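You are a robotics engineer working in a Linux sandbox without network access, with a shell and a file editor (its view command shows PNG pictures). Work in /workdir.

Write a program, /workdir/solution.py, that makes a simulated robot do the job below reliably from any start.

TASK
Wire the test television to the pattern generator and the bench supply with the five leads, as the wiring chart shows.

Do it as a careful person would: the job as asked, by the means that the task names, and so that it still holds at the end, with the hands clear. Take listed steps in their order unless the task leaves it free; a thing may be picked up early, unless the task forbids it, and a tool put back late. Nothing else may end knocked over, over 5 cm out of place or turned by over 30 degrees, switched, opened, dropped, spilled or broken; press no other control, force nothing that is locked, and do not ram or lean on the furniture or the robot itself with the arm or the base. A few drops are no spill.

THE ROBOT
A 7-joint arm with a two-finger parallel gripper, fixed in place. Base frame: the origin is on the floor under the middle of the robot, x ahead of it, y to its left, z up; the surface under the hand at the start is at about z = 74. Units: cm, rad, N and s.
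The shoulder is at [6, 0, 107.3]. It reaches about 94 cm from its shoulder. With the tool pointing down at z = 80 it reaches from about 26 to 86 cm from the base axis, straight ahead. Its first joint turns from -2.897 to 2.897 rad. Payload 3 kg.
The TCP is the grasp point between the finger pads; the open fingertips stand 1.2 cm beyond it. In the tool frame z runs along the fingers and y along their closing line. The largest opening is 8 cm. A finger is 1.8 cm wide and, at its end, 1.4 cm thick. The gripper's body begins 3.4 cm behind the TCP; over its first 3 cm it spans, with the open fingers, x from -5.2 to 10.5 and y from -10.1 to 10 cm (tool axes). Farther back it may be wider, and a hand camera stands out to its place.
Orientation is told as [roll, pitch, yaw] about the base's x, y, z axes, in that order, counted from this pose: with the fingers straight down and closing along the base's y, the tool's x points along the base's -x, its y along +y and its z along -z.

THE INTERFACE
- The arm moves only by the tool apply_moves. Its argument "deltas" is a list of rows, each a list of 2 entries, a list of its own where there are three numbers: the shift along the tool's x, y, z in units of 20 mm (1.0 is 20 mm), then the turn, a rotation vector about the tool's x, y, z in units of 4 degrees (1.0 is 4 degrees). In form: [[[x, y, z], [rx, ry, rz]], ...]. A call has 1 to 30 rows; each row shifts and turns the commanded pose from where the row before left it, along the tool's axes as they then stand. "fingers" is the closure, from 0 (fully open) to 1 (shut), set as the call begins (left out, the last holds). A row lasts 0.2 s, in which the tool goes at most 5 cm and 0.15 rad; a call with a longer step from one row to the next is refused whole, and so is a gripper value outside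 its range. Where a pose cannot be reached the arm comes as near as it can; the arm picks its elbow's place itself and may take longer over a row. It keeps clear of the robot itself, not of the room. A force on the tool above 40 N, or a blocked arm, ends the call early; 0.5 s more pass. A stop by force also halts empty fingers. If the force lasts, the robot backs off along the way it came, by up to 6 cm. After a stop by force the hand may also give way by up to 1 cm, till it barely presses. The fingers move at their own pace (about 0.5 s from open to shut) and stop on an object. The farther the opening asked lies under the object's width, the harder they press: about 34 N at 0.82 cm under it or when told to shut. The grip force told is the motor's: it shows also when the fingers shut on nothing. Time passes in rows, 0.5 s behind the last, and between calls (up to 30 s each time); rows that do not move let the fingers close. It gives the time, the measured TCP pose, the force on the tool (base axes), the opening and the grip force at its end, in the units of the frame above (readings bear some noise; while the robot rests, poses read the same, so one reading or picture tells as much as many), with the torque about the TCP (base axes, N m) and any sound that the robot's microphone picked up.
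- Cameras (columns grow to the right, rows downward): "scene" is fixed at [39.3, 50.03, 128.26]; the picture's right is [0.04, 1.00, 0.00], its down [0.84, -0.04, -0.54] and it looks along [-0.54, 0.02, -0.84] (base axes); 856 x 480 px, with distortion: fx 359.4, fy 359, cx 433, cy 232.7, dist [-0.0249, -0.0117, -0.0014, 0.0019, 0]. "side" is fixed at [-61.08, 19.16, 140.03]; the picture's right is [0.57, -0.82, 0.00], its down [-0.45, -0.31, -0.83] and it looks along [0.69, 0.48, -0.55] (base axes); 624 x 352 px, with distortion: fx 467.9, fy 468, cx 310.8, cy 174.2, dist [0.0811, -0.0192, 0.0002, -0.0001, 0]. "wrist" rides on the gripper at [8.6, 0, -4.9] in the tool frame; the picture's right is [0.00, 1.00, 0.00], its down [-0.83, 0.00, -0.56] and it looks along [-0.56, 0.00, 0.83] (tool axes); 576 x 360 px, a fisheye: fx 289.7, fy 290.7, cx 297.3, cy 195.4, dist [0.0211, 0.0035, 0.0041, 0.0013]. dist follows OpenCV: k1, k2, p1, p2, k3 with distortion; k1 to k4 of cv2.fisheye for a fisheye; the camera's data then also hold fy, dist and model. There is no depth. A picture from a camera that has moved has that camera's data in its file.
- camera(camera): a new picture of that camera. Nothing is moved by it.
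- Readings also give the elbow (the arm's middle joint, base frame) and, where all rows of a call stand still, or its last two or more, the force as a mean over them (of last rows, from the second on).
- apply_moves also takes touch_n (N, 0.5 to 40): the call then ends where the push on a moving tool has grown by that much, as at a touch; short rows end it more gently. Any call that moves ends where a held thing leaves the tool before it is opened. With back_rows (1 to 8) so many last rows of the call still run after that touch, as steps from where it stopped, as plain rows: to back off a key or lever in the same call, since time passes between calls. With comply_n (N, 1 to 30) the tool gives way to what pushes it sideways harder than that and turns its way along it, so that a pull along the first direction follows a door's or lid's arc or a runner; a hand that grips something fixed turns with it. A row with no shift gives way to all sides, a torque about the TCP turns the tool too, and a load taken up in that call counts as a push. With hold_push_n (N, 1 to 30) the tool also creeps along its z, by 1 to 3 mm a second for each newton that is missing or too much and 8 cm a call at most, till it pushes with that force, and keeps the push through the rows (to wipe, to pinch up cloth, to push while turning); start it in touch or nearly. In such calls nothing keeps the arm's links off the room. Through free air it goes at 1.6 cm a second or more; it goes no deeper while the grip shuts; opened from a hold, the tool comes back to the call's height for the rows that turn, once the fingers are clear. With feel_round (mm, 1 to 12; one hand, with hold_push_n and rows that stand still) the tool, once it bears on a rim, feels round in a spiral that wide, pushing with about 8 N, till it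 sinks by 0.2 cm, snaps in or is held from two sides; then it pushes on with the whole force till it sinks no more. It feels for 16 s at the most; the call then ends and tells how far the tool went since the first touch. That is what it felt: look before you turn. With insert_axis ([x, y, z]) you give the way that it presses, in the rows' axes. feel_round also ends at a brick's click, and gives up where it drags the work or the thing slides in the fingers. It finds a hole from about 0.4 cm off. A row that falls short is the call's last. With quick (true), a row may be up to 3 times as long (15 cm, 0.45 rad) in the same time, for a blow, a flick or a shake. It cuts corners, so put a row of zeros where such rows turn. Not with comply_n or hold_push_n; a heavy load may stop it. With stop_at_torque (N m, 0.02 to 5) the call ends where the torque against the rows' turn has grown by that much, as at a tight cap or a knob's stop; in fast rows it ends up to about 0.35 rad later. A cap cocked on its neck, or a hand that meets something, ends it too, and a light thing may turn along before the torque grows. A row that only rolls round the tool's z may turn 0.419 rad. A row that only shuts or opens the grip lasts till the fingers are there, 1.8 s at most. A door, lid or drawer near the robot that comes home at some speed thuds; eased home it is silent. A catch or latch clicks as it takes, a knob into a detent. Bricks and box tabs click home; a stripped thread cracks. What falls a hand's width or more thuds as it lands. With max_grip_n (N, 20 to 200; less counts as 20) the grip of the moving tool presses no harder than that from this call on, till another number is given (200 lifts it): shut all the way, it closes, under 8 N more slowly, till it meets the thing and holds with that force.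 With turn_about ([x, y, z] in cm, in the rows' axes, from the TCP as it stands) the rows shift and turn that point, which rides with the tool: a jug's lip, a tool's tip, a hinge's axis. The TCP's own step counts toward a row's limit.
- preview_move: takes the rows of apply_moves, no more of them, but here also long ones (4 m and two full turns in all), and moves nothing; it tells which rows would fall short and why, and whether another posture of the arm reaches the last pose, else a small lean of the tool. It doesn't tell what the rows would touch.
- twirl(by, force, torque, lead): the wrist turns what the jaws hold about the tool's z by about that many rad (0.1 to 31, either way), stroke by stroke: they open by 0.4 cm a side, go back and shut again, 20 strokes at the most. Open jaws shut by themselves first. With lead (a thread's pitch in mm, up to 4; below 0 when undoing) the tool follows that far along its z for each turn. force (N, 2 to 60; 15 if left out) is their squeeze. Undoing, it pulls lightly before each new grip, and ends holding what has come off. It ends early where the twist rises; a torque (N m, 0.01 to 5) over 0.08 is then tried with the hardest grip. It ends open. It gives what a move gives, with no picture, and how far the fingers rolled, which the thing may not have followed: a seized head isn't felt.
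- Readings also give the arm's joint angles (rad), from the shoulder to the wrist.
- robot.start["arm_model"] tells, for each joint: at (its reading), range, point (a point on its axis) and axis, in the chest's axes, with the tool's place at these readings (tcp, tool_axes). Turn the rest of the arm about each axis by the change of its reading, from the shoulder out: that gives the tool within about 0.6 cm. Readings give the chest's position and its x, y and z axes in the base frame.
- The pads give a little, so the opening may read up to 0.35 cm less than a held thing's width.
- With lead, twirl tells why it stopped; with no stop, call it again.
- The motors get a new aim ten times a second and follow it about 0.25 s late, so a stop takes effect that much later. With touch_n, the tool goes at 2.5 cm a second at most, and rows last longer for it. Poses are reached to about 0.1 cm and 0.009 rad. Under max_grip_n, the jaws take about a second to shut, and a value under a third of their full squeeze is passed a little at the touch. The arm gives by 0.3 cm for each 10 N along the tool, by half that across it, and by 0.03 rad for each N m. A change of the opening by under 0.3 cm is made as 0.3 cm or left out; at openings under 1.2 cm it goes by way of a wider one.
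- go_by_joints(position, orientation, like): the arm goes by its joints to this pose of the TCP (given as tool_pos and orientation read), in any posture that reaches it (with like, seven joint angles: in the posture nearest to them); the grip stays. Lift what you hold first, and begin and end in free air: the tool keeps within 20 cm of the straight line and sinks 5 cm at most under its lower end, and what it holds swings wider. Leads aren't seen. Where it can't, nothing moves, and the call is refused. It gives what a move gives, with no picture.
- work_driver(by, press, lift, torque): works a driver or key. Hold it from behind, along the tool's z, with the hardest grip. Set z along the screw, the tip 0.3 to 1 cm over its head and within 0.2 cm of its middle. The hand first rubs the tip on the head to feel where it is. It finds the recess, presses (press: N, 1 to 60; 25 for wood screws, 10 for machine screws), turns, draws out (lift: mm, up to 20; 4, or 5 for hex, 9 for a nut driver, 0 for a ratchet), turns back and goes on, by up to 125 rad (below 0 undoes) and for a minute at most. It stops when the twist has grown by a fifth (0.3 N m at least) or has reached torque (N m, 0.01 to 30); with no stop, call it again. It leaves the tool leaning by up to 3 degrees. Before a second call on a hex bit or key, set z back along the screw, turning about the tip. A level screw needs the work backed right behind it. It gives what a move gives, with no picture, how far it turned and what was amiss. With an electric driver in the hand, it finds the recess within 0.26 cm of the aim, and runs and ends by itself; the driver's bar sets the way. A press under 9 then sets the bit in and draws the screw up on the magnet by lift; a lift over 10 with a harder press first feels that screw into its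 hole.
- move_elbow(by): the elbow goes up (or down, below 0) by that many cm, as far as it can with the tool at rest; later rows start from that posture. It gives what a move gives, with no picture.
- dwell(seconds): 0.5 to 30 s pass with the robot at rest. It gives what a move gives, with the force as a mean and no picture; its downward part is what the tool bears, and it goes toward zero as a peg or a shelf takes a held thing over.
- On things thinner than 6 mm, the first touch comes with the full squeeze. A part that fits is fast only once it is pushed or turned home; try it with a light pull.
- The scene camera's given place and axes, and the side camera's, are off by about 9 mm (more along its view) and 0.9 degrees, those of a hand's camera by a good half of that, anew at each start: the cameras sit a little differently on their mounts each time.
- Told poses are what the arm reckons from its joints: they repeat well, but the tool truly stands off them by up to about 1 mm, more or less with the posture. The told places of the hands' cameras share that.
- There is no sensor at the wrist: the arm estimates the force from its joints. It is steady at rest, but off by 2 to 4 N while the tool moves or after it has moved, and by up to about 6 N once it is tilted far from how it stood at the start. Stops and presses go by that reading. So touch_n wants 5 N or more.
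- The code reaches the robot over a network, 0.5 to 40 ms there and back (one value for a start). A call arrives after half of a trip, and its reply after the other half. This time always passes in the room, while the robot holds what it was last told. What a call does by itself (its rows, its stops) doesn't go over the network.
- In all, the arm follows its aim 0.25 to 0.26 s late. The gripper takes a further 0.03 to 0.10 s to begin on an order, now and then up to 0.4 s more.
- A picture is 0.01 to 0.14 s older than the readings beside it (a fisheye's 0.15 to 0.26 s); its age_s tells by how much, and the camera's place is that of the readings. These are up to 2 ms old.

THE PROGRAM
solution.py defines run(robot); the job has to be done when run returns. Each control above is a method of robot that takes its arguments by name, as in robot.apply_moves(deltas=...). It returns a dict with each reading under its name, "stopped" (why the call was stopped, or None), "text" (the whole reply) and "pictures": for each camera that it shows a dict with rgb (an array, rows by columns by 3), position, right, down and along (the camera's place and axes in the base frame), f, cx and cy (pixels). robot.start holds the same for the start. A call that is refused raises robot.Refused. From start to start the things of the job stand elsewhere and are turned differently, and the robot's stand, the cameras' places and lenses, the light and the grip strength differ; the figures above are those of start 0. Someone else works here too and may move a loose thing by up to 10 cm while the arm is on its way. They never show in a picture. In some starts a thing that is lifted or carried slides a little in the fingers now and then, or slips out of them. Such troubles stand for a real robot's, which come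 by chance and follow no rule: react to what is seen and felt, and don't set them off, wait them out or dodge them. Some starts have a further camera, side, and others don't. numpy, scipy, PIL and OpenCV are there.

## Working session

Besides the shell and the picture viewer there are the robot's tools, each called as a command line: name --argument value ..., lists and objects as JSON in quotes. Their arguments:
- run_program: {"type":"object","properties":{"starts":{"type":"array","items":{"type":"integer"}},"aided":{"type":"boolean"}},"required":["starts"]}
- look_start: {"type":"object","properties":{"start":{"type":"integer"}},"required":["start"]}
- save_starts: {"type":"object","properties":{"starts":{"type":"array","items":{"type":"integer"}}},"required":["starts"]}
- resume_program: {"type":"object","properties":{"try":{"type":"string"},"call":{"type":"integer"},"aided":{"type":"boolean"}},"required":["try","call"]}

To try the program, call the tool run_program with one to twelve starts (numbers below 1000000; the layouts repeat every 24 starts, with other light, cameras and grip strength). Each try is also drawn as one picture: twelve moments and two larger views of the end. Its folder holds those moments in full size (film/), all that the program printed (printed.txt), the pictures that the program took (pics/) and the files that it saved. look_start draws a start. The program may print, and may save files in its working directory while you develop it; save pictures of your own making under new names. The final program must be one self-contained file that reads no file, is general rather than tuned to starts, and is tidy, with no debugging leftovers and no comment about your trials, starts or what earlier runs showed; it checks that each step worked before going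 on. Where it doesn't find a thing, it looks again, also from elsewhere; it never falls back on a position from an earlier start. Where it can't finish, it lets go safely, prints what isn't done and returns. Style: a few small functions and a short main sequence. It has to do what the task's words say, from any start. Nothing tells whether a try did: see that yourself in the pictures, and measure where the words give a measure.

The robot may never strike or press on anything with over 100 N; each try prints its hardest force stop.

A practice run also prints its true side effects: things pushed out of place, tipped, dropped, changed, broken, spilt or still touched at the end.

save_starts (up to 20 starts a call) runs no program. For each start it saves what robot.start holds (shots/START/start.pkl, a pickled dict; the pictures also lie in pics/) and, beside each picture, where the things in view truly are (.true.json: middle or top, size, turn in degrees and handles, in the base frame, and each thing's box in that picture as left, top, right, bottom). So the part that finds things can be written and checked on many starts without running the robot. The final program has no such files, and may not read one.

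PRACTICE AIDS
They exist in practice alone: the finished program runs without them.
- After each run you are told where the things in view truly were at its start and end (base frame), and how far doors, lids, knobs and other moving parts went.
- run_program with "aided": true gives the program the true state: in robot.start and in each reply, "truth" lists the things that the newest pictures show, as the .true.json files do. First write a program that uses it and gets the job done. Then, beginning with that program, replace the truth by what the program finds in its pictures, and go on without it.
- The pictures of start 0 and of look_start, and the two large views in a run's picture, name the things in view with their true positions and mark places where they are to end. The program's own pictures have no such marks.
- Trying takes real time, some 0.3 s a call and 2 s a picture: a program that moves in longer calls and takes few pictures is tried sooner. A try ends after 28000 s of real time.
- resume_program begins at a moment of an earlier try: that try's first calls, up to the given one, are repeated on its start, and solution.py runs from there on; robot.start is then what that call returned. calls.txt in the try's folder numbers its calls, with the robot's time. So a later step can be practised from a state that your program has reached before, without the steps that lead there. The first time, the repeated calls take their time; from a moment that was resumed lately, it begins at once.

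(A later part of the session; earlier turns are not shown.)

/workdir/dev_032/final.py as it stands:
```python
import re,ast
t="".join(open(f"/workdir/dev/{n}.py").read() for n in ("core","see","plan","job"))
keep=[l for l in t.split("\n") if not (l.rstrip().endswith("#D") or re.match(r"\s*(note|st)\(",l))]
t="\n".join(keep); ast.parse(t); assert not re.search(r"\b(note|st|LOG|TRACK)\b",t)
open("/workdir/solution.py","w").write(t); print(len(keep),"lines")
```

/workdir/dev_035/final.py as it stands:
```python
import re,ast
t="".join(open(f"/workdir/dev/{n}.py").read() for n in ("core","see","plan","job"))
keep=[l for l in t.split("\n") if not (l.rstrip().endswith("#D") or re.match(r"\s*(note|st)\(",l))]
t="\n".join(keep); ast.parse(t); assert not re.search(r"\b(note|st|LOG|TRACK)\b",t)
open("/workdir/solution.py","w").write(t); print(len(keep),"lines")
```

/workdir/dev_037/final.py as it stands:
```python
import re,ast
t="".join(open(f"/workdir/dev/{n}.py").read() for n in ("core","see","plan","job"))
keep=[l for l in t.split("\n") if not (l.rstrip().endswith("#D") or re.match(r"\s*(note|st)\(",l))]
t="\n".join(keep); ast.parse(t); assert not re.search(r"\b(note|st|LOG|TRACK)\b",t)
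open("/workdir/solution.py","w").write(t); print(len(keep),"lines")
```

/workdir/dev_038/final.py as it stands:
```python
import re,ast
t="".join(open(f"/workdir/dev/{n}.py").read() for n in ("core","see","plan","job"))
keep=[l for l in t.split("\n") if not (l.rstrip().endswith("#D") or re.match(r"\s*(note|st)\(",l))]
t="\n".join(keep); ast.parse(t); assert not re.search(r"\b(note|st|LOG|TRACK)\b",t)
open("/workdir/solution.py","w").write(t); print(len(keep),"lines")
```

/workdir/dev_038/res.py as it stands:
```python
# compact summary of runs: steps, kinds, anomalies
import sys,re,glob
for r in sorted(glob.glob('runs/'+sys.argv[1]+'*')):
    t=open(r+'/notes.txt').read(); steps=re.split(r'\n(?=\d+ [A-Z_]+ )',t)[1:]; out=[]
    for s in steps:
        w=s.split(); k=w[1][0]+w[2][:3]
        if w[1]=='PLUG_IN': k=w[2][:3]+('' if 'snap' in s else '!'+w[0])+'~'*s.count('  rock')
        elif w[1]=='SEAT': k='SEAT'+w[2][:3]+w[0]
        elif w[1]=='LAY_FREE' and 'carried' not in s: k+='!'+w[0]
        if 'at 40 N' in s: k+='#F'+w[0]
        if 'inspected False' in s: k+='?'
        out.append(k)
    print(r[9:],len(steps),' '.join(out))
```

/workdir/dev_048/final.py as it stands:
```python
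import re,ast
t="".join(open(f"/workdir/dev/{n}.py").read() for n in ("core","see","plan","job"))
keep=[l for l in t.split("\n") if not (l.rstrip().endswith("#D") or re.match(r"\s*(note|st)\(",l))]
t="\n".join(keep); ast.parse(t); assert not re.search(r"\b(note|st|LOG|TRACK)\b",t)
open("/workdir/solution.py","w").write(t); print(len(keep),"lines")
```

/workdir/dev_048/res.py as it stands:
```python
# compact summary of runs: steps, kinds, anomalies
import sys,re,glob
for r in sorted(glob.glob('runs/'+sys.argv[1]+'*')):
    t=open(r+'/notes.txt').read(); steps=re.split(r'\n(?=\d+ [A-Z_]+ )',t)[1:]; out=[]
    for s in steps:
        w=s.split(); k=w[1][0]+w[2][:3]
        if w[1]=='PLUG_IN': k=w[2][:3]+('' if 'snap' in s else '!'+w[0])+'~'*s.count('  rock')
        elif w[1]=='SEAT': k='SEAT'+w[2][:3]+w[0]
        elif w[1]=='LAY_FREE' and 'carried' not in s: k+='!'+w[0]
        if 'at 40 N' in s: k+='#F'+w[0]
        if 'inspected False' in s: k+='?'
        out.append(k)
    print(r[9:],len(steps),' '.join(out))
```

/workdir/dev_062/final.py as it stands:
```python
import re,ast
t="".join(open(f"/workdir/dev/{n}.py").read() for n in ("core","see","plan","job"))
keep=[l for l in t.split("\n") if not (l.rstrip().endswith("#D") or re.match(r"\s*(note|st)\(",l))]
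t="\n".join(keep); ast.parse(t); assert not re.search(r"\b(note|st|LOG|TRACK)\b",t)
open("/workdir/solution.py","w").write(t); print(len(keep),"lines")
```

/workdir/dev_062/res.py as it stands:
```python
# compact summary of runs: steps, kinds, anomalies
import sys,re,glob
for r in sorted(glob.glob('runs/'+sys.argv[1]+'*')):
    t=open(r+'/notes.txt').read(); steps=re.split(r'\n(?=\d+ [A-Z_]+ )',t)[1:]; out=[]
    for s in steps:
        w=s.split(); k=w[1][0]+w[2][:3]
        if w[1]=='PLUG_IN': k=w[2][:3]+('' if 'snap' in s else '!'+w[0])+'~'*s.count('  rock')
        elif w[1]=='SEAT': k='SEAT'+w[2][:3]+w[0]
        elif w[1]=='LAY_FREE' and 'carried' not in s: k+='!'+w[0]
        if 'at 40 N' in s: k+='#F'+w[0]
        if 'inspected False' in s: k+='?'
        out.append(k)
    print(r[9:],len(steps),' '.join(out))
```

```bash
cd /workdir; python dev/final.py; cp solution.py v/final_065.py; python dev/res.py 065; grep -c "JAM\|AGAIN" runs/065_*/notes.txt | grep -v ":0"; grep -v "step \|soft\|full force\|likeness\|elbow\|options\|resync" runs/065_start249/notes.txt | cut -c1-150 | awk '/^t /{n++} n>=12' | head -230
```

```text
1187 lines
start247 17 Lred Rwhi Lwhi Rbla Lwhi Rbla bla whi red yel bla blu Lwhi blu whi red yel
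start248 17 Rbla Rwhi Rbla Lblu Rwhi blu red yel whi bla red yel Rwhi Lbla whi bla blu
start249 34 Rwhi Rwhi Rbla blu yel red whi Rbla Lwhi Lred Lblu Rbla bla blu Lyel Lwhi Lyel bla whi!95 yel red Uyel yel!126 Lyel Ubla whi!146 Lbla Rwhi whi!166 Ured bla whi red yel~~#F195
start250 19 Rwhi Rwhi Lblu Lwhi Rbla Rbla Lwhi Rbla whi yel red blu bla blu Rbla bla whi red yel
start252 29 Rbla Rwhi Rwhi Lblu Rbla red whi yel bla blu Lwhi bla blu Lred whi Rred Rred Rred Rred yel? Uyel SEATwhi100? Lyel Lyel Uwhi Lred whi red yel
start253 22 Lblu Rbla Lred Lblu Rbla Lbla Lred Rwhi Lbla Rwhi Rwhi Rwhi bla whi whi yel red blu blu red yel bla
start254 19 Rwhi Rbla Lblu Rbla Lred Lblu Rbla blu yel red bla whi blu Rbla yel Lwhi bla whi red
start256 17 Rbla Rbla Rwhi Rwhi Rwhi blu Rbla bla yel whi yel red whi red Lblu bla blu
start257 19 Rbla Rbla Rwhi Lwhi Rwhi yel blu yel red whi bla whi red Lblu bla!57 Lblu bla blu SEATbla77?
start258 18 Rwhi Rbla Lblu Rbla red bla Lblu Rbla blu whi yel blu Rwhi Lwhi bla yel whi red
start279 18 Rwhi Lblu Lwhi Rbla Lwhi Rbla Rbla whi yel red blu Lred bla blu bla yel whi red
start299 20 Rbla Rbla Rbla Rbla Lblu Rwhi Lbla Lbla Rwhi Rwhi bla blu whi red yel whi yel red blu bla
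t 388.9 blu(18,17)0.99 bla(19,8)0.99 bla(-31,10)0.76 yel(-28,28)0.99 whi(-40,16)0.99 red(-31,22)0.99 {'black', 'yellow'}
  inspected True
48 RAKE black (18.9+8.5j) grip (-5.5-1.1j) 1.5 0.35 3.41
  down (13.7+6.8j) 1.47 F [0 2 1] gap 0.0 
  raked (13.8+10.2j) 1.48 F [ 1  1 -1] gap 0.0 
t 419.2 blu(18,17)0.99 bla(19,11)0.99 bla(-31,10)0.72 yel(-28,28)0.99 whi(-40,16)0.99 red(-31,22)0.99 {'black', 'yellow'}
  inspected True
54 PLUG_IN black (18.8+11.2j) grip (-0.3-0j) 1.62 0.17 3.0
  close (0.15-0.23j) -0.21 0.97
  down (18.5+11.1j) 1.52 F [0 2 2] gap 2.98 
  shut (18.5+11.1j) 1.52 F [0 2 1] gap 2.02 
  carried (11.1+8.7j) 8.49 F [ 0  3 -1] gap 2.02 
  pre (11.1+3.2j) 5.41 F [1 1 0] gap 2.02 
  feel (11.1+2j) 5.57 F [-4  1  3] gap 2.02 row 5: it sank and bears again, or is held from two sides;  heard: snap
  short (-0.01+0.15j)
t 472.9 blu(18,17)0.99 bla(-31,10)0.70 yel(-28,28)0.99 whi(-40,16)0.99 red(-31,22)0.99 {'black', 'yellow'}
  inspected True
62 PLUG_IN blue (18.1+17j) grip (-0.3+0j) 1.62 0.17 2.2
  close (0.32-0.05j) -0.07 0.99
  down (17.8+17.1j) 1.69 F [1 2 1] gap 2.21 
  shut (17.8+17.1j) 1.7 F [0 2 1] gap 1.15 
  carried (18.7+8.8j) 8.5 F [-1  0 -2] gap 1.16 
  pre (18.6+3.3j) 5.52 F [0 1 0] gap 1.15 
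  feel (18.5+1.8j) 5.54 F [ 1  0 -1] gap 1.16 row 5: it sank and bears again, or is held from two sides;  heard: snap
  short (-0.11+0.04j)
t 526.7 bla(-31,10)0.79 yel(-28,28)0.99 whi(-40,16)0.99 red(-31,22)0.99 {'black'}
  inspected True
70 LAY_FREE yellow (-27.8+28.1j) grip (-0.3-0j) 1.62 0.17 2.2
  close (0.01+0.09j) 0.42 0.99
  down (-27.5+28.1j) 1.57 F [0 1 0] gap 2.16 
  shut (-27.5+28.1j) 1.58 F [0 1 1] gap 1.16 
  target (-24.7+29.9j) 160.53
  carried (-24.7+29.9j) 8.44 F [0 0 0] gap 1.16 
t 570.0 bla(-31,10)0.77 yel(-25,30)0.99 whi(-40,16)0.99 red(-31,22)0.99 {'black', 'yellow'}
  inspected True
77 LAY_FREE white (-39.7+16j) grip (-0.3-0j) 1.62 0.17 2.2
  close (0.12-0.13j) 0.49 0.98
  down (-39.3+15.8j) 1.6 F [0 1 0] gap 2.26 
  shut (-39.3+15.8j) 1.58 F [0 1 0] gap 1.18 
  target (-35.7+16.9j) 168.41
  carried (-35.7+16.9j) 8.51 F [ 0  0 -1] gap 1.18 
t 611.5 bla(-32,10)0.94 yel(-25,30)0.99 whi(-36,17)0.99 red(-31,22)0.99 {'yellow'}
  inspected True
84 LAY_FREE yellow (-25.1+30j) grip (-0.3-0j) 1.62 0.17 2.2
  close (0.06-0.02j) 0.62 0.99
  down (-24.8+29.8j) 1.66 F [0 1 0] gap 2.18 
  shut (-24.8+29.8j) 1.66 F [0 1 0] gap 1.16 
  target (-21.7+29.9j) 160.25
  carried (-21.7+29.9j) 8.51 F [ 1  0 -1] gap 1.16 
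t 655.0 bla(-32,10)0.94 yel(-22,30)0.99 whi(-36,17)0.99 red(-31,22)0.99 
91 PLUG_IN black (-31.9+10j) grip (-0.3-1.2j) 1.77 0.17 5.32
  close (0.04+0.24j) 3.17 0.88
  down (-31.4+11.1j) 1.8 F [0 1 0] gap 5.29 
  shut (-31.4+11.1j) 1.85 F [ 1 -1  0] gap 2.16 
  carried (-19.5+8.8j) 8.6 F [1 0 1] gap 2.18 
  settle [ 0.06 -0.03  0.22]
  pre (-19.5+3.2j) 5.67 F [0 0 3] gap 2.2 
  feel (-19.6+1.9j) 5.87 F [-2  2  1] gap 1.98 row 5: it sank and bears again, or is held from two sides;  heard: snap
  short (0.05-0j)
t 710.3 yel(-22,30)0.99 whi(-25,6)0.72 red(-31,22)0.99 {'white'}
  inspected True
95 PLUG_IN white (-24.7+5.7j) grip (-0.8-0j) 1.77 0.17 3.55
  close (0.01+0.1j) -0.11 0.44
t 729.7 yel(-22,30)0.99 whi(-24,1)0.77 red(-31,22)0.99 {'white'}
  inspected True
102 PLUG_IN yellow (-22.1+30.1j) grip (-0.3-0j) 1.62 0.17 2.2
  close (-0.01+0.06j) 0.76 0.99
  down (-21.9+29.9j) 1.59 F [1 0 1] gap 2.26 
  shut (-21.9+29.9j) 1.6 F [1 0 1] gap 1.16 
  carried (-23.4+8.8j) 8.58 F [ 1  0 -2] gap 1.16 
  pre (-23.3+3.7j) 5.49 F [ 1 -1 -1] gap 1.16 
  feel (-23.3+1.7j) 5.46 F [-3  2  0] gap 1.16 row 5: it sank and bears again, or is held from two sides;  heard: snap
  short (0.03-0.21j)
t 778.2 red(-31,22)0.99 {'white'}
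  inspected True
110 PLUG_IN red (-31.2+22.2j) grip (-0.3+0j) 1.62 0.17 2.2
  close (0.21+0.01j) 0.16 0.98
  down (-30.9+22.4j) 1.68 F [0 0 1] gap 2.16 
  shut (-30.9+22.4j) 1.68 F [0 1 0] gap 1.15 
  carried (-30.7+8.9j) 8.55 F [ 0  1 -3] gap 1.15 
  pre (-30.7+3.8j) 5.53 F [ 0 -1  0] gap 1.15 
  feel (-30.7+1.9j) 5.54 F [-2  1 -2] gap 1.15 row 5: it sank and bears again, or is held from two sides;  heard: snap
  short (-0.01+0.06j)
t 823.0  {'white'}
  inspected True
t 841.6 whi(-25,2)0.72 {'white'}
124 UNPLUG yellow (-23.3+1.5j) grip (-0.3-0j) 5.3 0.17 2.2
  down (-23.4+1.9j) 5.31 F [2 1 1] gap 2.17 
  shut (-23.3+1.9j) 5.32 F [-1  3  2] gap 1.18 
t 876.2 yel(-32,25)0.99 whi(-24,1)0.79 {'white'}
  inspected True
126 PLUG_IN yellow (-31.8+24.6j) grip (-0.3-0j) 1.62 0.17 2.2
  close (0.18+0.03j) -1.76 0.96
  down (-31.6+24.4j) 2.05 F [0 0 3] gap 2.16 
  level (-31.6+24.3j) 1.42 F [-1  2  7] gap 1.26 
  shut (-31.6+24.3j) 1.41 F [0 2 5] gap 1.18 
  carried (-23.4+8.9j) 8.18 F [-1 -1 -3] gap 1.18 
t 928.8 yel(-29,26)0.99 whi(-25,5)0.78 {'white'}
  inspected True
133 LAY_FREE yellow (-29.3+26.3j) grip (-0.3+0j) 1.62 0.17 2.2
  close (0.35-0.08j) -0.47 0.97
  down (-29+26j) 1.53 F [0 1 0] gap 2.17 
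  shut (-29+26j) 1.52 F [0 1 0] gap 1.18 
  target (-27.7+28.9j) 155.51
  carried (-27.8+28.8j) 8.46 F [ 1  2 -1] gap 1.18 
t 970.0 yel(-29,29)0.99 whi(-25,1)0.73 {'white'}
  inspected True
140 UNPLUG black (-19.6+1.5j) grip (-0.3-0j) 5.3 0.17 3.0
  down (-19.6+1.7j) 5.31 F [1 1 1] gap 2.95 
  shut (-19.6+1.8j) 5.26 F [2 0 1] gap 2.02 
t 1012.0 bla(-23,26)0.95 yel(-29,29)0.99 whi(-25,6)0.72 {'white'}
  inspected True
146 PLUG_IN white (-24.7+5.7j) grip (-0.3-0j) 1.62 0.17 2.2
  close (0.04-0.01j) 0.81 0.54
  down (-24.6+5.9j) 2.05 F [ 1  1 -1] gap 2.18 
  level (-24.6+5.9j) 1.36 F [-1  2  3] gap 1.18 
  shut (-24.6+5.9j) 1.32 F [-2  0  3] gap 0.25 
t 1045.8 bla(-23,26)0.96 yel(-29,29)0.98 whi(-24,1)0.81 {'white'}
  inspected True
153 LAY_FREE black (-22.9+25.7j) grip (-0.3-0j) 1.77 0.17 3.0
  close (-0.09+0.09j) -0.81 0.87
  down (-22.7+25.5j) 1.72 F [1 0 2] gap 3.04 
  shut (-22.7+25.5j) 1.75 F [1 0 1] gap 2.02 
  target (-19.8+23.8j) 145.62
  carried (-19.8+23.8j) 8.45 F [ 0  3 -1] gap 2.02 
t 1086.9 bla(-22,25)0.93 yel(-30,29)0.99 whi(-24,1)0.78 {'white'}
  inspected True
160 RAKE white (-23.7+1j) grip (-1.9+8.3j) 1.5 0.35 10.89
  down (-22.5+9.3j) 1.73 F [1 1 6] gap 0.0 
  raked (-22.4+19.8j) 1.74 F [9 2 5] gap 0.0 
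t 1119.8 bla(-24,26)0.92 yel(-33,31)0.99 whi(-25,11)0.84 
166 PLUG_IN white (-25.1+11.3j) grip (-0.3+2.3j) 1.77 0.17 6.84
  close (0.06-0j) 1.08 0.81
  down (-24.1+13.3j) 2.32 F [2 2 0] gap 6.88 
  level (-24.2+13.2j) 2.43 F [3 0 3] gap 1.13 row 7: F changed by as much as was aske
  shut (-24.3+13.3j) 2.56 F [2 0 7] gap 0.0 
t 1157.8 bla(-24,26)0.82 yel(-33,31)0.99 whi(-24,13)0.84 {'black'}
  inspected True
169 UNPLUG red (-30.7+1.5j) grip (-0.3-0j) 5.3 0.17 2.2
  down (-30.7+1.8j) 5.35 F [0 0 0] gap 2.15 
  shut (-30.7+1.8j) 5.35 F [0 1 0] gap 1.16 
t 1197.6 bla(-24,26)0.91 yel(-33,31)0.99 whi(-25,13)0.83 red(-40,18)0.99 {'white', 'yellow'}
  inspected True
175 PLUG_IN black (-23.7+25.8j) grip (-0.3-0j) 1.77 0.17 3.0
  close (0.08-0.1j) -0.59 0.95
  down (-23.6+25.6j) 2.23 F [0 1 1] gap 2.98 
  level (-23.6+25.6j) 2.05 F [ 1  2 -1] gap 2.05 row 7: F changed by as much as was aske
  shut (-23.6+25.6j) 2.05 F [ 1  2 -1] gap 1.98 
  carried (-19.7+8.8j) 8.52 F [ 0  2 -2] gap 1.98 
  pre (-19.7+3.2j) 5.92 F [ 0  0 -1] gap 1.98 
  feel (-19.6+1.6j) 5.94 F [0 1 0] gap 1.98 row 5: it sank and bears again, or is held from two sides;  heard: snap
  short (-0-0.26j)
t 1251.8 yel(-33,31)0.99 whi(-25,13)0.84 red(-40,18)0.99 
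183 PLUG_IN white (-24.6+13.2j) grip (-0.3+0j) 1.62 0.17 2.2
  close (0.09+0.04j) 0.5 0.8
  down (-25+13.3j) 1.65 F [ 2 -1  2] gap 2.24 
  shut (-25+13.3j) 1.64 F [ 2 -1  2] gap 1.14 
  carried (-27.1+9j) 8.54 F [ 1  0 -2] gap 1.14 
  pre (-27.1+3.9j) 5.49 F [1 0 2] gap 1.14 
  feel (-27+1.8j) 5.56 F [0 0 0] gap 1.14 row 5: it sank and bears again, or is held from two sides;  heard: snap
  short (0.04-0.18j)
t 1294.8 yel(-33,31)0.98 red(-40,18)0.99 {'yellow'}
  inspected True
187 PLUG_IN red (-40.3+18.1j) grip (-0.3-0j) 1.62 0.17 2.2
  close (-0.01+0.07j) 0.18 0.99
  down (-40+18.2j) 2.02 F [0 0 0] gap 2.24 
  level (-40+18.1j) 1.97 F [0 0 1] gap 1.15 row 7: F changed by as much as was aske
  shut (-40+18.1j) 1.98 F [1 0 0] gap 1.14 
  carried (-30.7+8.9j) 8.43 F [0 0 1] gap 1.14 
  settle [-0.05  0.05 -0.15]
  pre (-30.7+3.7j) 5.9 F [ 1  2 -1] gap 1.14 
  feel (-30.7+1.6j) 5.8 F [-1  1  0] gap 1.14 row 5: it sank and bears again, or is held from two sides;  heard: snap
  short (-0-0.23j)
t 1344.8 yel(-33,31)0.99 
195 PLUG_IN yellow (-33.3+30.9j) grip (-0.3-0j) 1.62 0.17 2.2
  close (0.15+0.1j) -3.19 0.95
  down (-33+30.7j) 1.94 F [0 2 1] gap 2.26 
  level (-33+30.7j) 1.76 F [1 3 0] gap 1.25 row 6: F changed by as much as was aske
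  shut (-33+30.7j) 1.76 F [2 3 0] gap 1.19 
  carried (-23.3+8.9j) 8.56 F [ 0 -1  0] gap 1.19 
  pre (-23.3+3.9j) 5.7 F [-1  0  1] gap 1.19 
  feel (-23.3+2.6j) 6.04 F [-4  1  2] gap 1.19 row 5: it sank and bears again, or is held from two sides; 
  short (-0+0.67j)
  more (-23.3+2.6j) 6.06 F [-9  1  5] gap 1.19 row 10: F changed by as much as was ask
  short (-0.03+0.68j)
  rock 0.08
  feel (-23.3+2.5j) 5.62 F [-10   7   1] gap 1.19 
  short (-0.03+0.63j)
  more (-23.4+2.5j) 5.63 F [-5  3  2] gap 1.19 row 10: F passed its limit at 40 N (the
  short (-0.05+0.61j)
  rock -0.08
  feel (-23.2+2.1j) 5.28 F [-10   2   3] gap 1.18 
  short (0.06+0.19j)
  more (-23.3+1.5j) 5.14 F [-28   7   6] gap 1.18  heard: snap
  short (0.03-0.4j)
  inspected True
```

```bash
cd /workdir && grep -v "step \|soft\|full force\|likeness\|elbow\|resync\|carried\|  pre\|  close" runs/065_start252/notes.txt | cut -c1-170 | awk '/^t /{n++} n>=13' | head -150
```

```text
t 469.0 blu(-21,27)0.99 yel(-26,21)0.99 whi(-38,14)0.99 red(-24,18)0.99 {'yellow'}
  inspected True
  options plug-blu-21:0.1 plug-whi-38:15.5 plug-yel-26:16.4 plug-red-24:26.6 lay_-red-24:45.9 lay_-yel-26:46.0 lay_-blu-21:52.0 lay_-whi-38:52.0
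57 PLUG_IN blue (-21.2+27.4j) grip (-0.3-0j) 1.62 0.17 2.2
  down (-21+27.2j) 1.69 F [3 0 1] gap 2.2 
  shut (-21+27.2j) 1.68 F [3 0 1] gap 1.15 
  feel (-12.2+1.6j) 5.59 F [ 1  1 -2] gap 1.15 row 5: it sank and bears again, or is held from two sides;  heard: snap
  short (0.09-0.07j)
t 518.0 yel(-26,22)0.99 whi(-38,14)0.99 red(-24,18)0.99 
  options lay_-red-24:8.1 plug-whi-38:15.5 plug-yel-26:16.9 plug-red-24:26.7 lay_-yel-26:46.5 lay_-whi-38:52.0
65 LAY_FREE red (-24.3+17.7j) grip (-0.3+0j) 1.77 0.17 2.2
  down (-24+17.7j) 1.76 F [0 1 1] gap 2.25 
  shut (-24+17.7j) 1.77 F [0 2 1] gap 1.15 
  target (-20.8+25.9j) 169.57
t 549.4 yel(-26,21)0.93 whi(-33,17)0.99 red(-21,26)0.99 
  options plug-whi-33:0.5 lay_-whi-33:11.0 plug-yel-26:11.8 lay_-red-21:12.2 lay_-yel-26:15.4 plug-red-21:16.8
68 PLUG_IN white (-32.6+17.2j) grip (-0.3-0j) 1.62 0.17 2.2
  down (-32.5+17.3j) 1.67 F [0 2 0] gap 2.25 
  shut (-32.4+17.3j) 1.65 F [0 2 1] gap 1.18 
  feel (-27+1.4j) 5.39 F [1 0 0] gap 1.18 row 5: it sank and bears again, or is held from two sides;  heard: snap
  short (0.12-0.23j)
t 590.8 yel(-26,21)0.97 red(-25,24)0.98 
  options rake-red-25:1.2 plug-yel-26:14.3 lay_-yel-26:14.7 lay_-red-25:25.0 plug-red-25:25.0
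72 RAKE red (-25.2+23.5j) grip (-0+1.3j) 1.5 0.35 4
  down (-25.9+22.5j) 2.66 F [0 2 2] gap 0.0 row 3: F changed by as much as was aske
  raked (-23.5+25.7j) 2.69 F [3 0 3] gap 0.0 
t 612.4 yel(-26,21)0.96 red(-25,23)0.96 
  options rake-red-25:1.8 lay_-yel-26:14.6 plug-yel-26:21.8 lay_-red-25:24.5 plug-red-25:30.4
74 RAKE red (-25.4+23.4j) grip 1.3j 1.5 0.35 4
  down (-26.1+22.4j) 2.65 F [1 1 1] gap 0.0 row 3: F changed by as much as was aske
  raked (-24+25.8j) 2.62 F [1 1 3] gap 0.0 
t 634.1 yel(-26,21)0.97 red(-25,23)0.96 
  options rake-red-25:4.0 plug-yel-26:13.8 lay_-yel-26:14.0 lay_-red-25:25.4 plug-red-25:26.4
76 RAKE red (-25.4+23.4j) grip (-0+1.3j) 1.5 0.35 4
  down (-26.1+22.3j) 2.68 F [0 0 4] gap 0.0 row 3: F changed by as much as was aske
  raked (-23.9+25.7j) 2.58 F [1 0 2] gap 0.0 
t 657.0 yel(-26,21)0.97 red(-25,24)0.98 
  options rake-red-25:8.3 plug-yel-26:10.8 lay_-yel-26:14.4 plug-red-25:18.9 lay_-red-25:23.5
78 RAKE red (-25.3+23.7j) grip 1.3j 1.5 0.35 4
  down (-26.2+22.8j) 2.49 F [1 0 1] gap 0.0 row 3: F changed by as much as was aske
  raked (-23.7+26j) 2.72 F [3 4 7] gap 0.0 
t 679.0 yel(-26,21)0.99 red(-25,25)0.98 
  options plug-yel-26:0.8 lay_-yel-26:4.4 plug-red-25:8.5 lay_-red-25:18.8
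80 PLUG_IN yellow (-26.2+21.4j) grip (-0.3-0j) 1.62 0.17 2.2
  down (-25.9+21.5j) 1.59 F [1 0 1] gap 2.2 
  shut (-25.9+21.5j) 1.59 F [1 0 2] gap 1.18 
  feel (-23.3+1.8j) 5.45 F [0 2 0] gap 1.18 row 5: it sank and bears again, or is held from two sides;  heard: snap
  short (0.09-0.01j)
t 719.3 red(-27,2)0.99 {'yellow', 'red'}
  inspected False
t 737.1 whi(-26,9)0.75 red(-27,2)0.99 {'red', 'yellow', 'white'}
  inspected True
  options unpl-yel-23:16.0 lay_-red-27:69.3
90 UNPLUG yellow (-23.4+1.5j) grip (-0.3-0j) 5.3 0.17 2.2
  down (-23.4+1.7j) 5.37 F [1 0 1] gap 2.2 
  shut (-23.3+1.7j) 5.33 F [0 2 2] gap 1.18 
t 779.2 yel(-31,24)0.99 whi(-27,4)0.74 red(-27,7)0.99 {'white'}
100 SEAT white television grip -0.16
  down (-27.2+1.7j) 5.32 F [2 2 2] gap 2.23 
  shut (-27+1.7j) 5.26 F [-2  6  0] gap 1.18 
  feel (-26.9+1.6j) 5.34 F [1 2 0] gap 1.18 row 5: it sank and bears again, or is held from two sides; 
  short (0.16-0.12j)
  more (-27+1.6j) 5.25 F [-1  2  0] gap 1.18 row 11: F changed by as much as was ask
  short (0.12-0.16j)
  inspected False
t 820.5 yel(-31,24)0.99 red(-27,7)0.98 
  options lay_-yel-31:4.9 unpl-whi-27:16.0 lay_-red-27:27.8 plug-yel-31:53.8
102 LAY_FREE yellow (-31.4+23.7j) grip (-0.3+0j) 1.62 0.17 2.2
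  down (-31.1+23.5j) 1.46 F [2 3 0] gap 2.2 
  shut (-31.1+23.5j) 1.44 F [2 3 0] gap 1.15 
  target (-28.8+25.9j) 165.19
t 853.0 yel(-30,26)0.99 red(-27,7)0.98 
  options lay_-yel-30:11.7 unpl-whi-27:16.0 lay_-red-27:26.8 plug-yel-30:53.6
105 LAY_FREE yellow (-29.8+25.6j) grip (-0.3+0j) 1.62 0.17 2.2
  down (-29.6+25.4j) 1.61 F [1 1 1] gap 2.15 
  shut (-29.6+25.4j) 1.61 F [1 1 1] gap 1.2 
  target (-26.8+27.9j) 158.78
t 886.1 yel(-28,28)0.99 red(-27,8)0.98 
  options unpl-whi-27:16.0 lay_-yel-28:32.6 lay_-red-27:41.0 plug-yel-28:53.5
108 UNPLUG white (-27.1+1.5j) grip (-0.3-0j) 5.3 0.17 2.2
  down (-27+1.9j) 5.3 F [1 0 1] gap 2.2 
  shut (-27+1.9j) 5.3 F [0 0 1] gap 1.18 
t 919.0 yel(-28,28)0.99 whi(-39,13)0.99 red(-29,7)0.99 
  options lay_-red-29:15.9 plug-yel-28:19.6 plug-whi-39:29.7 plug-red-29:31.8 lay_-yel-28:33.2 lay_-whi-39:53.7
110 LAY_FREE red (-28.8+7.2j) grip (-0.3-2.9j) 1.5 0 8
  down (-31+9.1j) 1.55 F [2 0 0] gap 8.0 
  shut (-31+9.2j) 1.53 F [2 1 0] gap 1.18 
  target (-32.6+21.9j) 177.54
t 966.4 yel(-30,29)0.99 whi(-39,13)0.99 red(-33,22)0.99 
  options plug-whi-39:3.0 plug-yel-30:6.2 plug-red-33:30.5 lay_-yel-30:35.3 lay_-red-33:36.9 lay_-whi-39:52.0
113 PLUG_IN white (-38.9+13j) grip (-0.3-0j) 1.62 0.17 2.2
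  down (-38.6+13.2j) 2.08 F [2 1 1] gap 2.2 
  level (-38.6+13.1j) 1.52 F [0 0 9] gap 1.25 
  shut (-38.6+13.1j) 1.47 F [-1  1 10] gap 1.18 
  feel (-27+1.6j) 5.38 F [-1  1 -2] gap 1.18 row 5: it sank and bears again, or is held from two sides;  heard: snap
  short (0.1-0.13j)
t 1008.5 yel(-31,29)0.99 red(-33,22)0.99 
  options plug-red-33:5.1 plug-yel-31:5.8 lay_-yel-31:34.9 lay_-red-33:36.5
117 PLUG_IN red (-33.4+22.3j) grip (-0.3+0j) 1.62 0.17 2.2
  down (-33.2+22.3j) 1.58 F [2 3 2] gap 2.17 
  shut (-33.2+22.4j) 1.58 F [2 3 2] gap 1.15 
  feel (-30.7+1.5j) 5.43 F [0 0 2] gap 1.15 row 5: it sank and bears again, or is held from two sides;  heard: snap
  short (0.11-0.18j)
t 1048.9 yel(-32,24)0.99 
  options plug-yel-32:5.0 lay_-yel-32:74.0
121 PLUG_IN yellow (-32+23.9j) grip (-0.3-0j) 1.62 0.17 2.95
  down (-32.3+24.1j) 2.13 F [0 0 2] gap 2.9 
  level (-32.4+24.1j) 1.42 F [0 1 8] gap 1.25 
  shut (-32.4+24.1j) 1.42 F [1 1 8] gap 1.18 
  settle [-0.09  0.1  -0.28]
  feel (-23.3+1.1j) 5.36 F [-2  2  1] gap 1.18 row 5: it sank and bears again, or is held from two sides;  heard: snap
  short (0.11-0.69j)
  inspected True
```

```bash
cd /workdir && python dev/final.py && awk 'length>130' solution.py; grep -nE "note\(|st\(self|#D|LOG|TRACK|pickle|open\('|truth|/workdir" solution.py; python -m pyflakes solution.py 2>/dev/null; cp solution.py v/final_066.py; sed -n '/^# -.*Finding the plugs/,/^# -.*Choosing/p' solution.py | head -330; grep -n "^# ---" solution.py
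```

```text
1187 lines
171:    def twist(self):
772:    def best(self, action, plug, grips):
780:        holds, burden = list(self.holds(plug, low, tall)), self.burden(plug)
# ---------------------------------------------------------------- Finding the plugs

LEADS = tuple(CHART)
WIDTH = {"blue": 1.3, "black": 2.1, "yellow": 1.3, "white": 1.3, "red": 1.3}  # of a plug's body
PIN = {"blue": 1.0, "black": 0.9, "yellow": 1.4, "white": 1.4, "red": 1.4}  # length of what goes into the socket
RADIUS = 0.65  # height of a lying plug's axis
STEP = 0.1  # size of a top view's pixel
Plug = namedtuple("Plug", "lead place way height cord score slant")


def patch(a0, a1, b0, b1, step=0.2):
    """Points that fill a rectangle, as complex numbers."""
    a, b = (np.linspace(lo, hi, int((hi - lo) / step + 1.5)) for lo, hi in ((a0, a1), (b0, b1)))
    return np.add.outer(a, 1j * b).ravel()


def colour_maps(log):
    """For each lead, how much every pixel of a top view has its colour rather than the mat's (0 to 1)."""
    small = cv2.resize(log, None, fx=STEP / 0.4, fy=STEP / 0.4, interpolation=cv2.INTER_AREA)
    ground = cv2.medianBlur(np.uint8(np.clip(small * 45, 0, 255)), 19).astype(np.float32) / 45 + 0.011
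    r, g, b = np.moveaxis(log - cv2.resize(blur(ground, 1.5), log.shape[1::-1]), -1, 0)
    yellow = np.minimum((g - b - 0.25) / 0.6, (r - b) / 1.0)
    red = (r - g - 0.4 - 0.5 * np.maximum(g - b, 0)) / 0.6
    dull = 1 - np.clip(blur(np.clip(np.maximum(red, yellow), 0, 1), 1) * 4, 0, 1)
    dark = np.minimum((-g - 0.15) / 0.4, (blur(r - b, 1.5) + 0.08) / 0.13)
    grey = np.minimum((r - b - 0.1) / 0.25, (-b - 0.05) / 0.2)
    maps = {"yellow": yellow, "red": red,
            "blue": np.minimum((b - g - 0.06) / 0.25, (b - r - 0.08) / 0.35),
            "white": np.minimum((np.exp(b) - 0.95) / 0.35, (np.exp(r) - 1.15) / 0.9) * dull,
            "black": np.maximum(dark, grey) * dull}
    return {lead: np.clip(m, 0, 1) for lead, m in maps.items()}


def silhouette(lead, places, slant):
    """How a plug that points along +1 covers these places when seen with the given slant per cm of height."""
    up = np.linspace(-RADIUS, RADIUS, 9)[:, None]
    z = places + slant * up
    radial = np.hypot(z.imag, up)
    body = np.maximum(abs(z.real) - 1.5, abs(z.imag) - WIDTH[lead] / 2 if lead == "black" else radial - RADIUS)
    tail = np.maximum(z.real, radial - np.interp(z.real, [-2.6, -2.4, -1.5], [0.22, 0.36, 0.45]))
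    return np.clip(0.5 - np.minimum(body, tail).min(0) / 0.3, 0, 1)


def likeness(colour, model):
    """How well a colour map suits a silhouette (1 at the best); a faint map counts for less."""
    return np.corrcoef(colour + 1e-6 * model, model)[0, 1] * min(1, colour @ model / (model @ model) / 0.6)


def outline(plug, places, margin):
    """Which of the places a plug covers, from its pin to the start of its cord."""
    z = (places - plug.place) / plug.way
    return (abs(z.imag) < WIDTH[plug.lead] / 2 + margin) & (z.real > -2.3 - margin) & (z.real < 1.5 + PIN[plug.lead] + margin)


class TopView:
    """A camera view laid flat on a level plane at the given height."""

    def __init__(self, bench, view, corner, size, height=RADIUS):
        self.places = corner + np.arange(0, size.real, STEP) + 1j * np.arange(0, size.imag, STEP)[:, None]
        self.height = height
        points = bench.spot(self.places, height)
        self.slant = (bench.place(view.eye) - self.places) / (view.eye[2] - TABLE - height)
        self.seen = view.sees(points) & (view.project(points)[..., 1] < view.fingertips)
        log = view.sample(points)
        log[~self.seen] = np.median(log[self.seen], axis=0)
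        self.colours = {lead: m * self.seen for lead, m in colour_maps(log).items()}
        bright = sum(m for lead, m in self.colours.items() if lead != "black")
        self.hidden = {lead: np.clip(2 * (bright - m * (lead != "black")) + ~self.seen, 0, 1) for lead, m in self.colours.items()}

    def at(self, image, places):
        pixel = (np.asarray(places) - self.places[0, 0]) / STEP
        return ndimage.map_coordinates(image, [pixel.imag, pixel.real], order=1)

    def trace(self, lead, place, way, length):
        """Follows a cord in steps of 1 cm; gives its points and how plain each is."""
        bends = np.linspace(-0.6, 0.6, 25)
        points, plain = [], []
        for _ in range(length):
            ways = way * np.exp(1j * bends)
            ahead = place + np.outer(ways, np.linspace(0.4, 2.6, 12))
            seen = np.maximum(self.at(self.colours[lead], ahead), 0.25 * self.at(self.hidden[lead], ahead)).mean(1)
            best = np.argmax(seen - 0.25 * bends ** 2)
            way = ways[best]
            place += way
            across = 1j * way * np.linspace(-0.5, 0.5, 11)
            weights = self.at(self.colours[lead], place + across)
            place += weights @ across / (weights.sum() + 0.5)
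            points.append(place)
            plain.append(seen[best])
        return np.array(points), np.array(plain)

    def cord_behind(self, lead, place, way):
        """The cord that leaves a plug, straight or with a kink, and how doubtful it is."""
        def doubt(start):
            return 0.6 * max(0, 0.35 - np.median(self.trace(lead, *start[:2], 7)[1])) + start[2]

        starts = [(place - 2.3 * way, -way, 0.0)]
        if doubt(starts[0]) > 0.1:
            starts += [(place - 2.7 * way, -way * np.exp(1j * kink), 0.05) for kink in (1.0, -1.0, 1.7, -1.7)]
        best = min(starts, key=doubt)
        return self.trace(lead, *best[:2], 40)[0], doubt(best)

    def fit(self, lead, place, way):
        """The pose near the given one in which a plug's silhouette suits the colour best, and how well."""
        window = patch(-3.6, 2.7, -2.1, 2.1, 0.15)
        window = window[(window.real < 1.6) | (abs(window.imag) > WIDTH[lead] / 2)]
        model = silhouette(lead, window, self.at(self.slant, [place])[0] / way)
        shown = self.at(self.hidden[lead], place + way * window) < 0.5
        share = model[shown].sum() / model.sum()
        if share < 0.4:
            return place, way, 0.0
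        window, model = window[shown], model[shown]

        def pose(x):
            return place + way * complex(*x[:2]), way * np.exp(1j * x[2])

        def misfit(x):
            centre, axis = pose(x)
            return self.at(self.colours[lead], centre + axis * window) - x[3] * model

        fit = least_squares(misfit, [0, 0, 0, 0.9], max_nfev=15, ftol=1e-3)
        return *pose(fit.x), likeness(fit.fun + fit.x[3] * model, model) * (0.8 + 0.2 * share)

    def plugs(self, lead):
        """All that looks like a plug of this lead with a cord behind it."""
        ways = np.exp(1j * np.arange(24) * np.pi / 12)
        for peak in peaks(blur(self.colours[lead], 5), 15, 0.42):
            middle = self.places[tuple(peak)]
            behind = middle - np.outer(ways, patch(1.2, 3.6, -0.2, 0.2))
            tail = self.at(self.colours[lead] + 0.3 * self.hidden[lead], behind).mean(1)
            for way in ways[(tail >= np.roll(tail, 1)) & (tail > np.roll(tail, -1)) & (tail > 0.2)]:
                place, way, score = self.fit(lead, *self.fit(lead, middle, way)[:2])
                cord, doubt = self.cord_behind(lead, place, way)
                score -= doubt
                if score > 0.7:
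                    yield Plug(lead, place, way, self.height, cord, score, self.at(self.slant, [place])[0])


class Mat:
    """What lies in front of the boxes, seen from above from several places."""

    def __init__(self, bench, views):
        self.tops = [TopView(bench, view, bench.wall + 0.5 + 0.4j, 88 + 44j) for view in views]
        self.places, self.at = self.tops[0].places, self.tops[0].at
        steepest = np.argmin([abs(top.slant) + 9 * ~top.seen for top in self.tops], axis=0)
        self.colours = {lead: np.choose(steepest, [top.colours[lead] for top in self.tops]) for lead in LEADS}
        self.plain = {lead: np.float32(m > 0.7) for lead, m in self.colours.items()}
        self.things = np.float32(sum(self.colours.values()) > 0.45)

    def plugs(self, lead):
        """The plugs of a lead, the plainest first; where two views show one, they also give its height."""
        found = sorted((p for top in self.tops for p in top.plugs(lead)), key=lambda p: 0.15 * abs(p.slant) - p.score)
        plugs = []
        while found:
            plug = found.pop(0)
            for other in found:
                if abs(plug.slant - other.slant) > 0.4 and abs(plug.way - other.way) < 0.4:
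                    rise = (other.place - plug.place) / (plug.slant - other.slant)
                    if abs(rise.imag) < 0.5 and -0.5 < rise.real < 4:
                        found = [p for p in found if abs(p.place - other.place) > 2]
                        rise = rise.real * (rise.real > 0.8)
                        plug = plug._replace(place=plug.place + plug.slant * rise, height=plug.height + rise)
                        break
            plugs.append(plug)
            found = [p for p in found if abs(p.place - plug.place) > 2.5]
        return plugs


def plug_in_socket(bench, views, lead, home):
    """How far the plug in a socket stands out beyond its home, or None if there is none."""
    view, height = min(views, key=lambda v: abs(bench.place(v.eye) - home)), SOCKET_Z - TABLE
    strip = np.arange(-9, 9, STEP) + 1j * np.arange(0, 3.6, STEP)[:, None]
    log = blur(view.sample(bench.spot(home + strip, height)), 0.7)
    tint, near = log @ ([-0.5, -1, 1.5] if lead == "blue" else [1, 0, -1]), abs(strip.real) < 1.8
    tint = (tint - np.median(tint, axis=1, keepdims=True))[near]
    tint = tint if lead == "blue" else abs(tint)
    colour = np.clip(tint / max(0.25, 0.9 * np.percentile(tint, 90)), 0, 1)
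    slant = (bench.place(view.eye) - home) / (view.eye[2] - TABLE - height)

    def model(x):
        return silhouette(lead, (strip[near] - complex(*x[:2])) / FACING, slant / FACING)

    fits = [least_squares(lambda x: x[2] * model(x) - colour, [0, out, 1], bounds=([-0.8, -0.7, 0], [0.8, 1.5, 2]), ftol=1e-4)
            for out in (0, 0.6, 1.2)]
    x = min(fits, key=lambda fit: fit.cost).x
    return x[1] + {"black": 0.25, "white": -0.08}.get(lead, 0) if likeness(colour, model(x)) > 0.6 else None


# ---------------------------------------------------------------- Choosing the next step
38:# ---------------------------------------------------------------- The arm and its camera
214:# ---------------------------------------------------------------- Finding the sockets
396:# ---------------------------------------------------------------- Finding the plugs
584:# ---------------------------------------------------------------- Choosing the next step
874:# ---------------------------------------------------------------- Doing the steps
```

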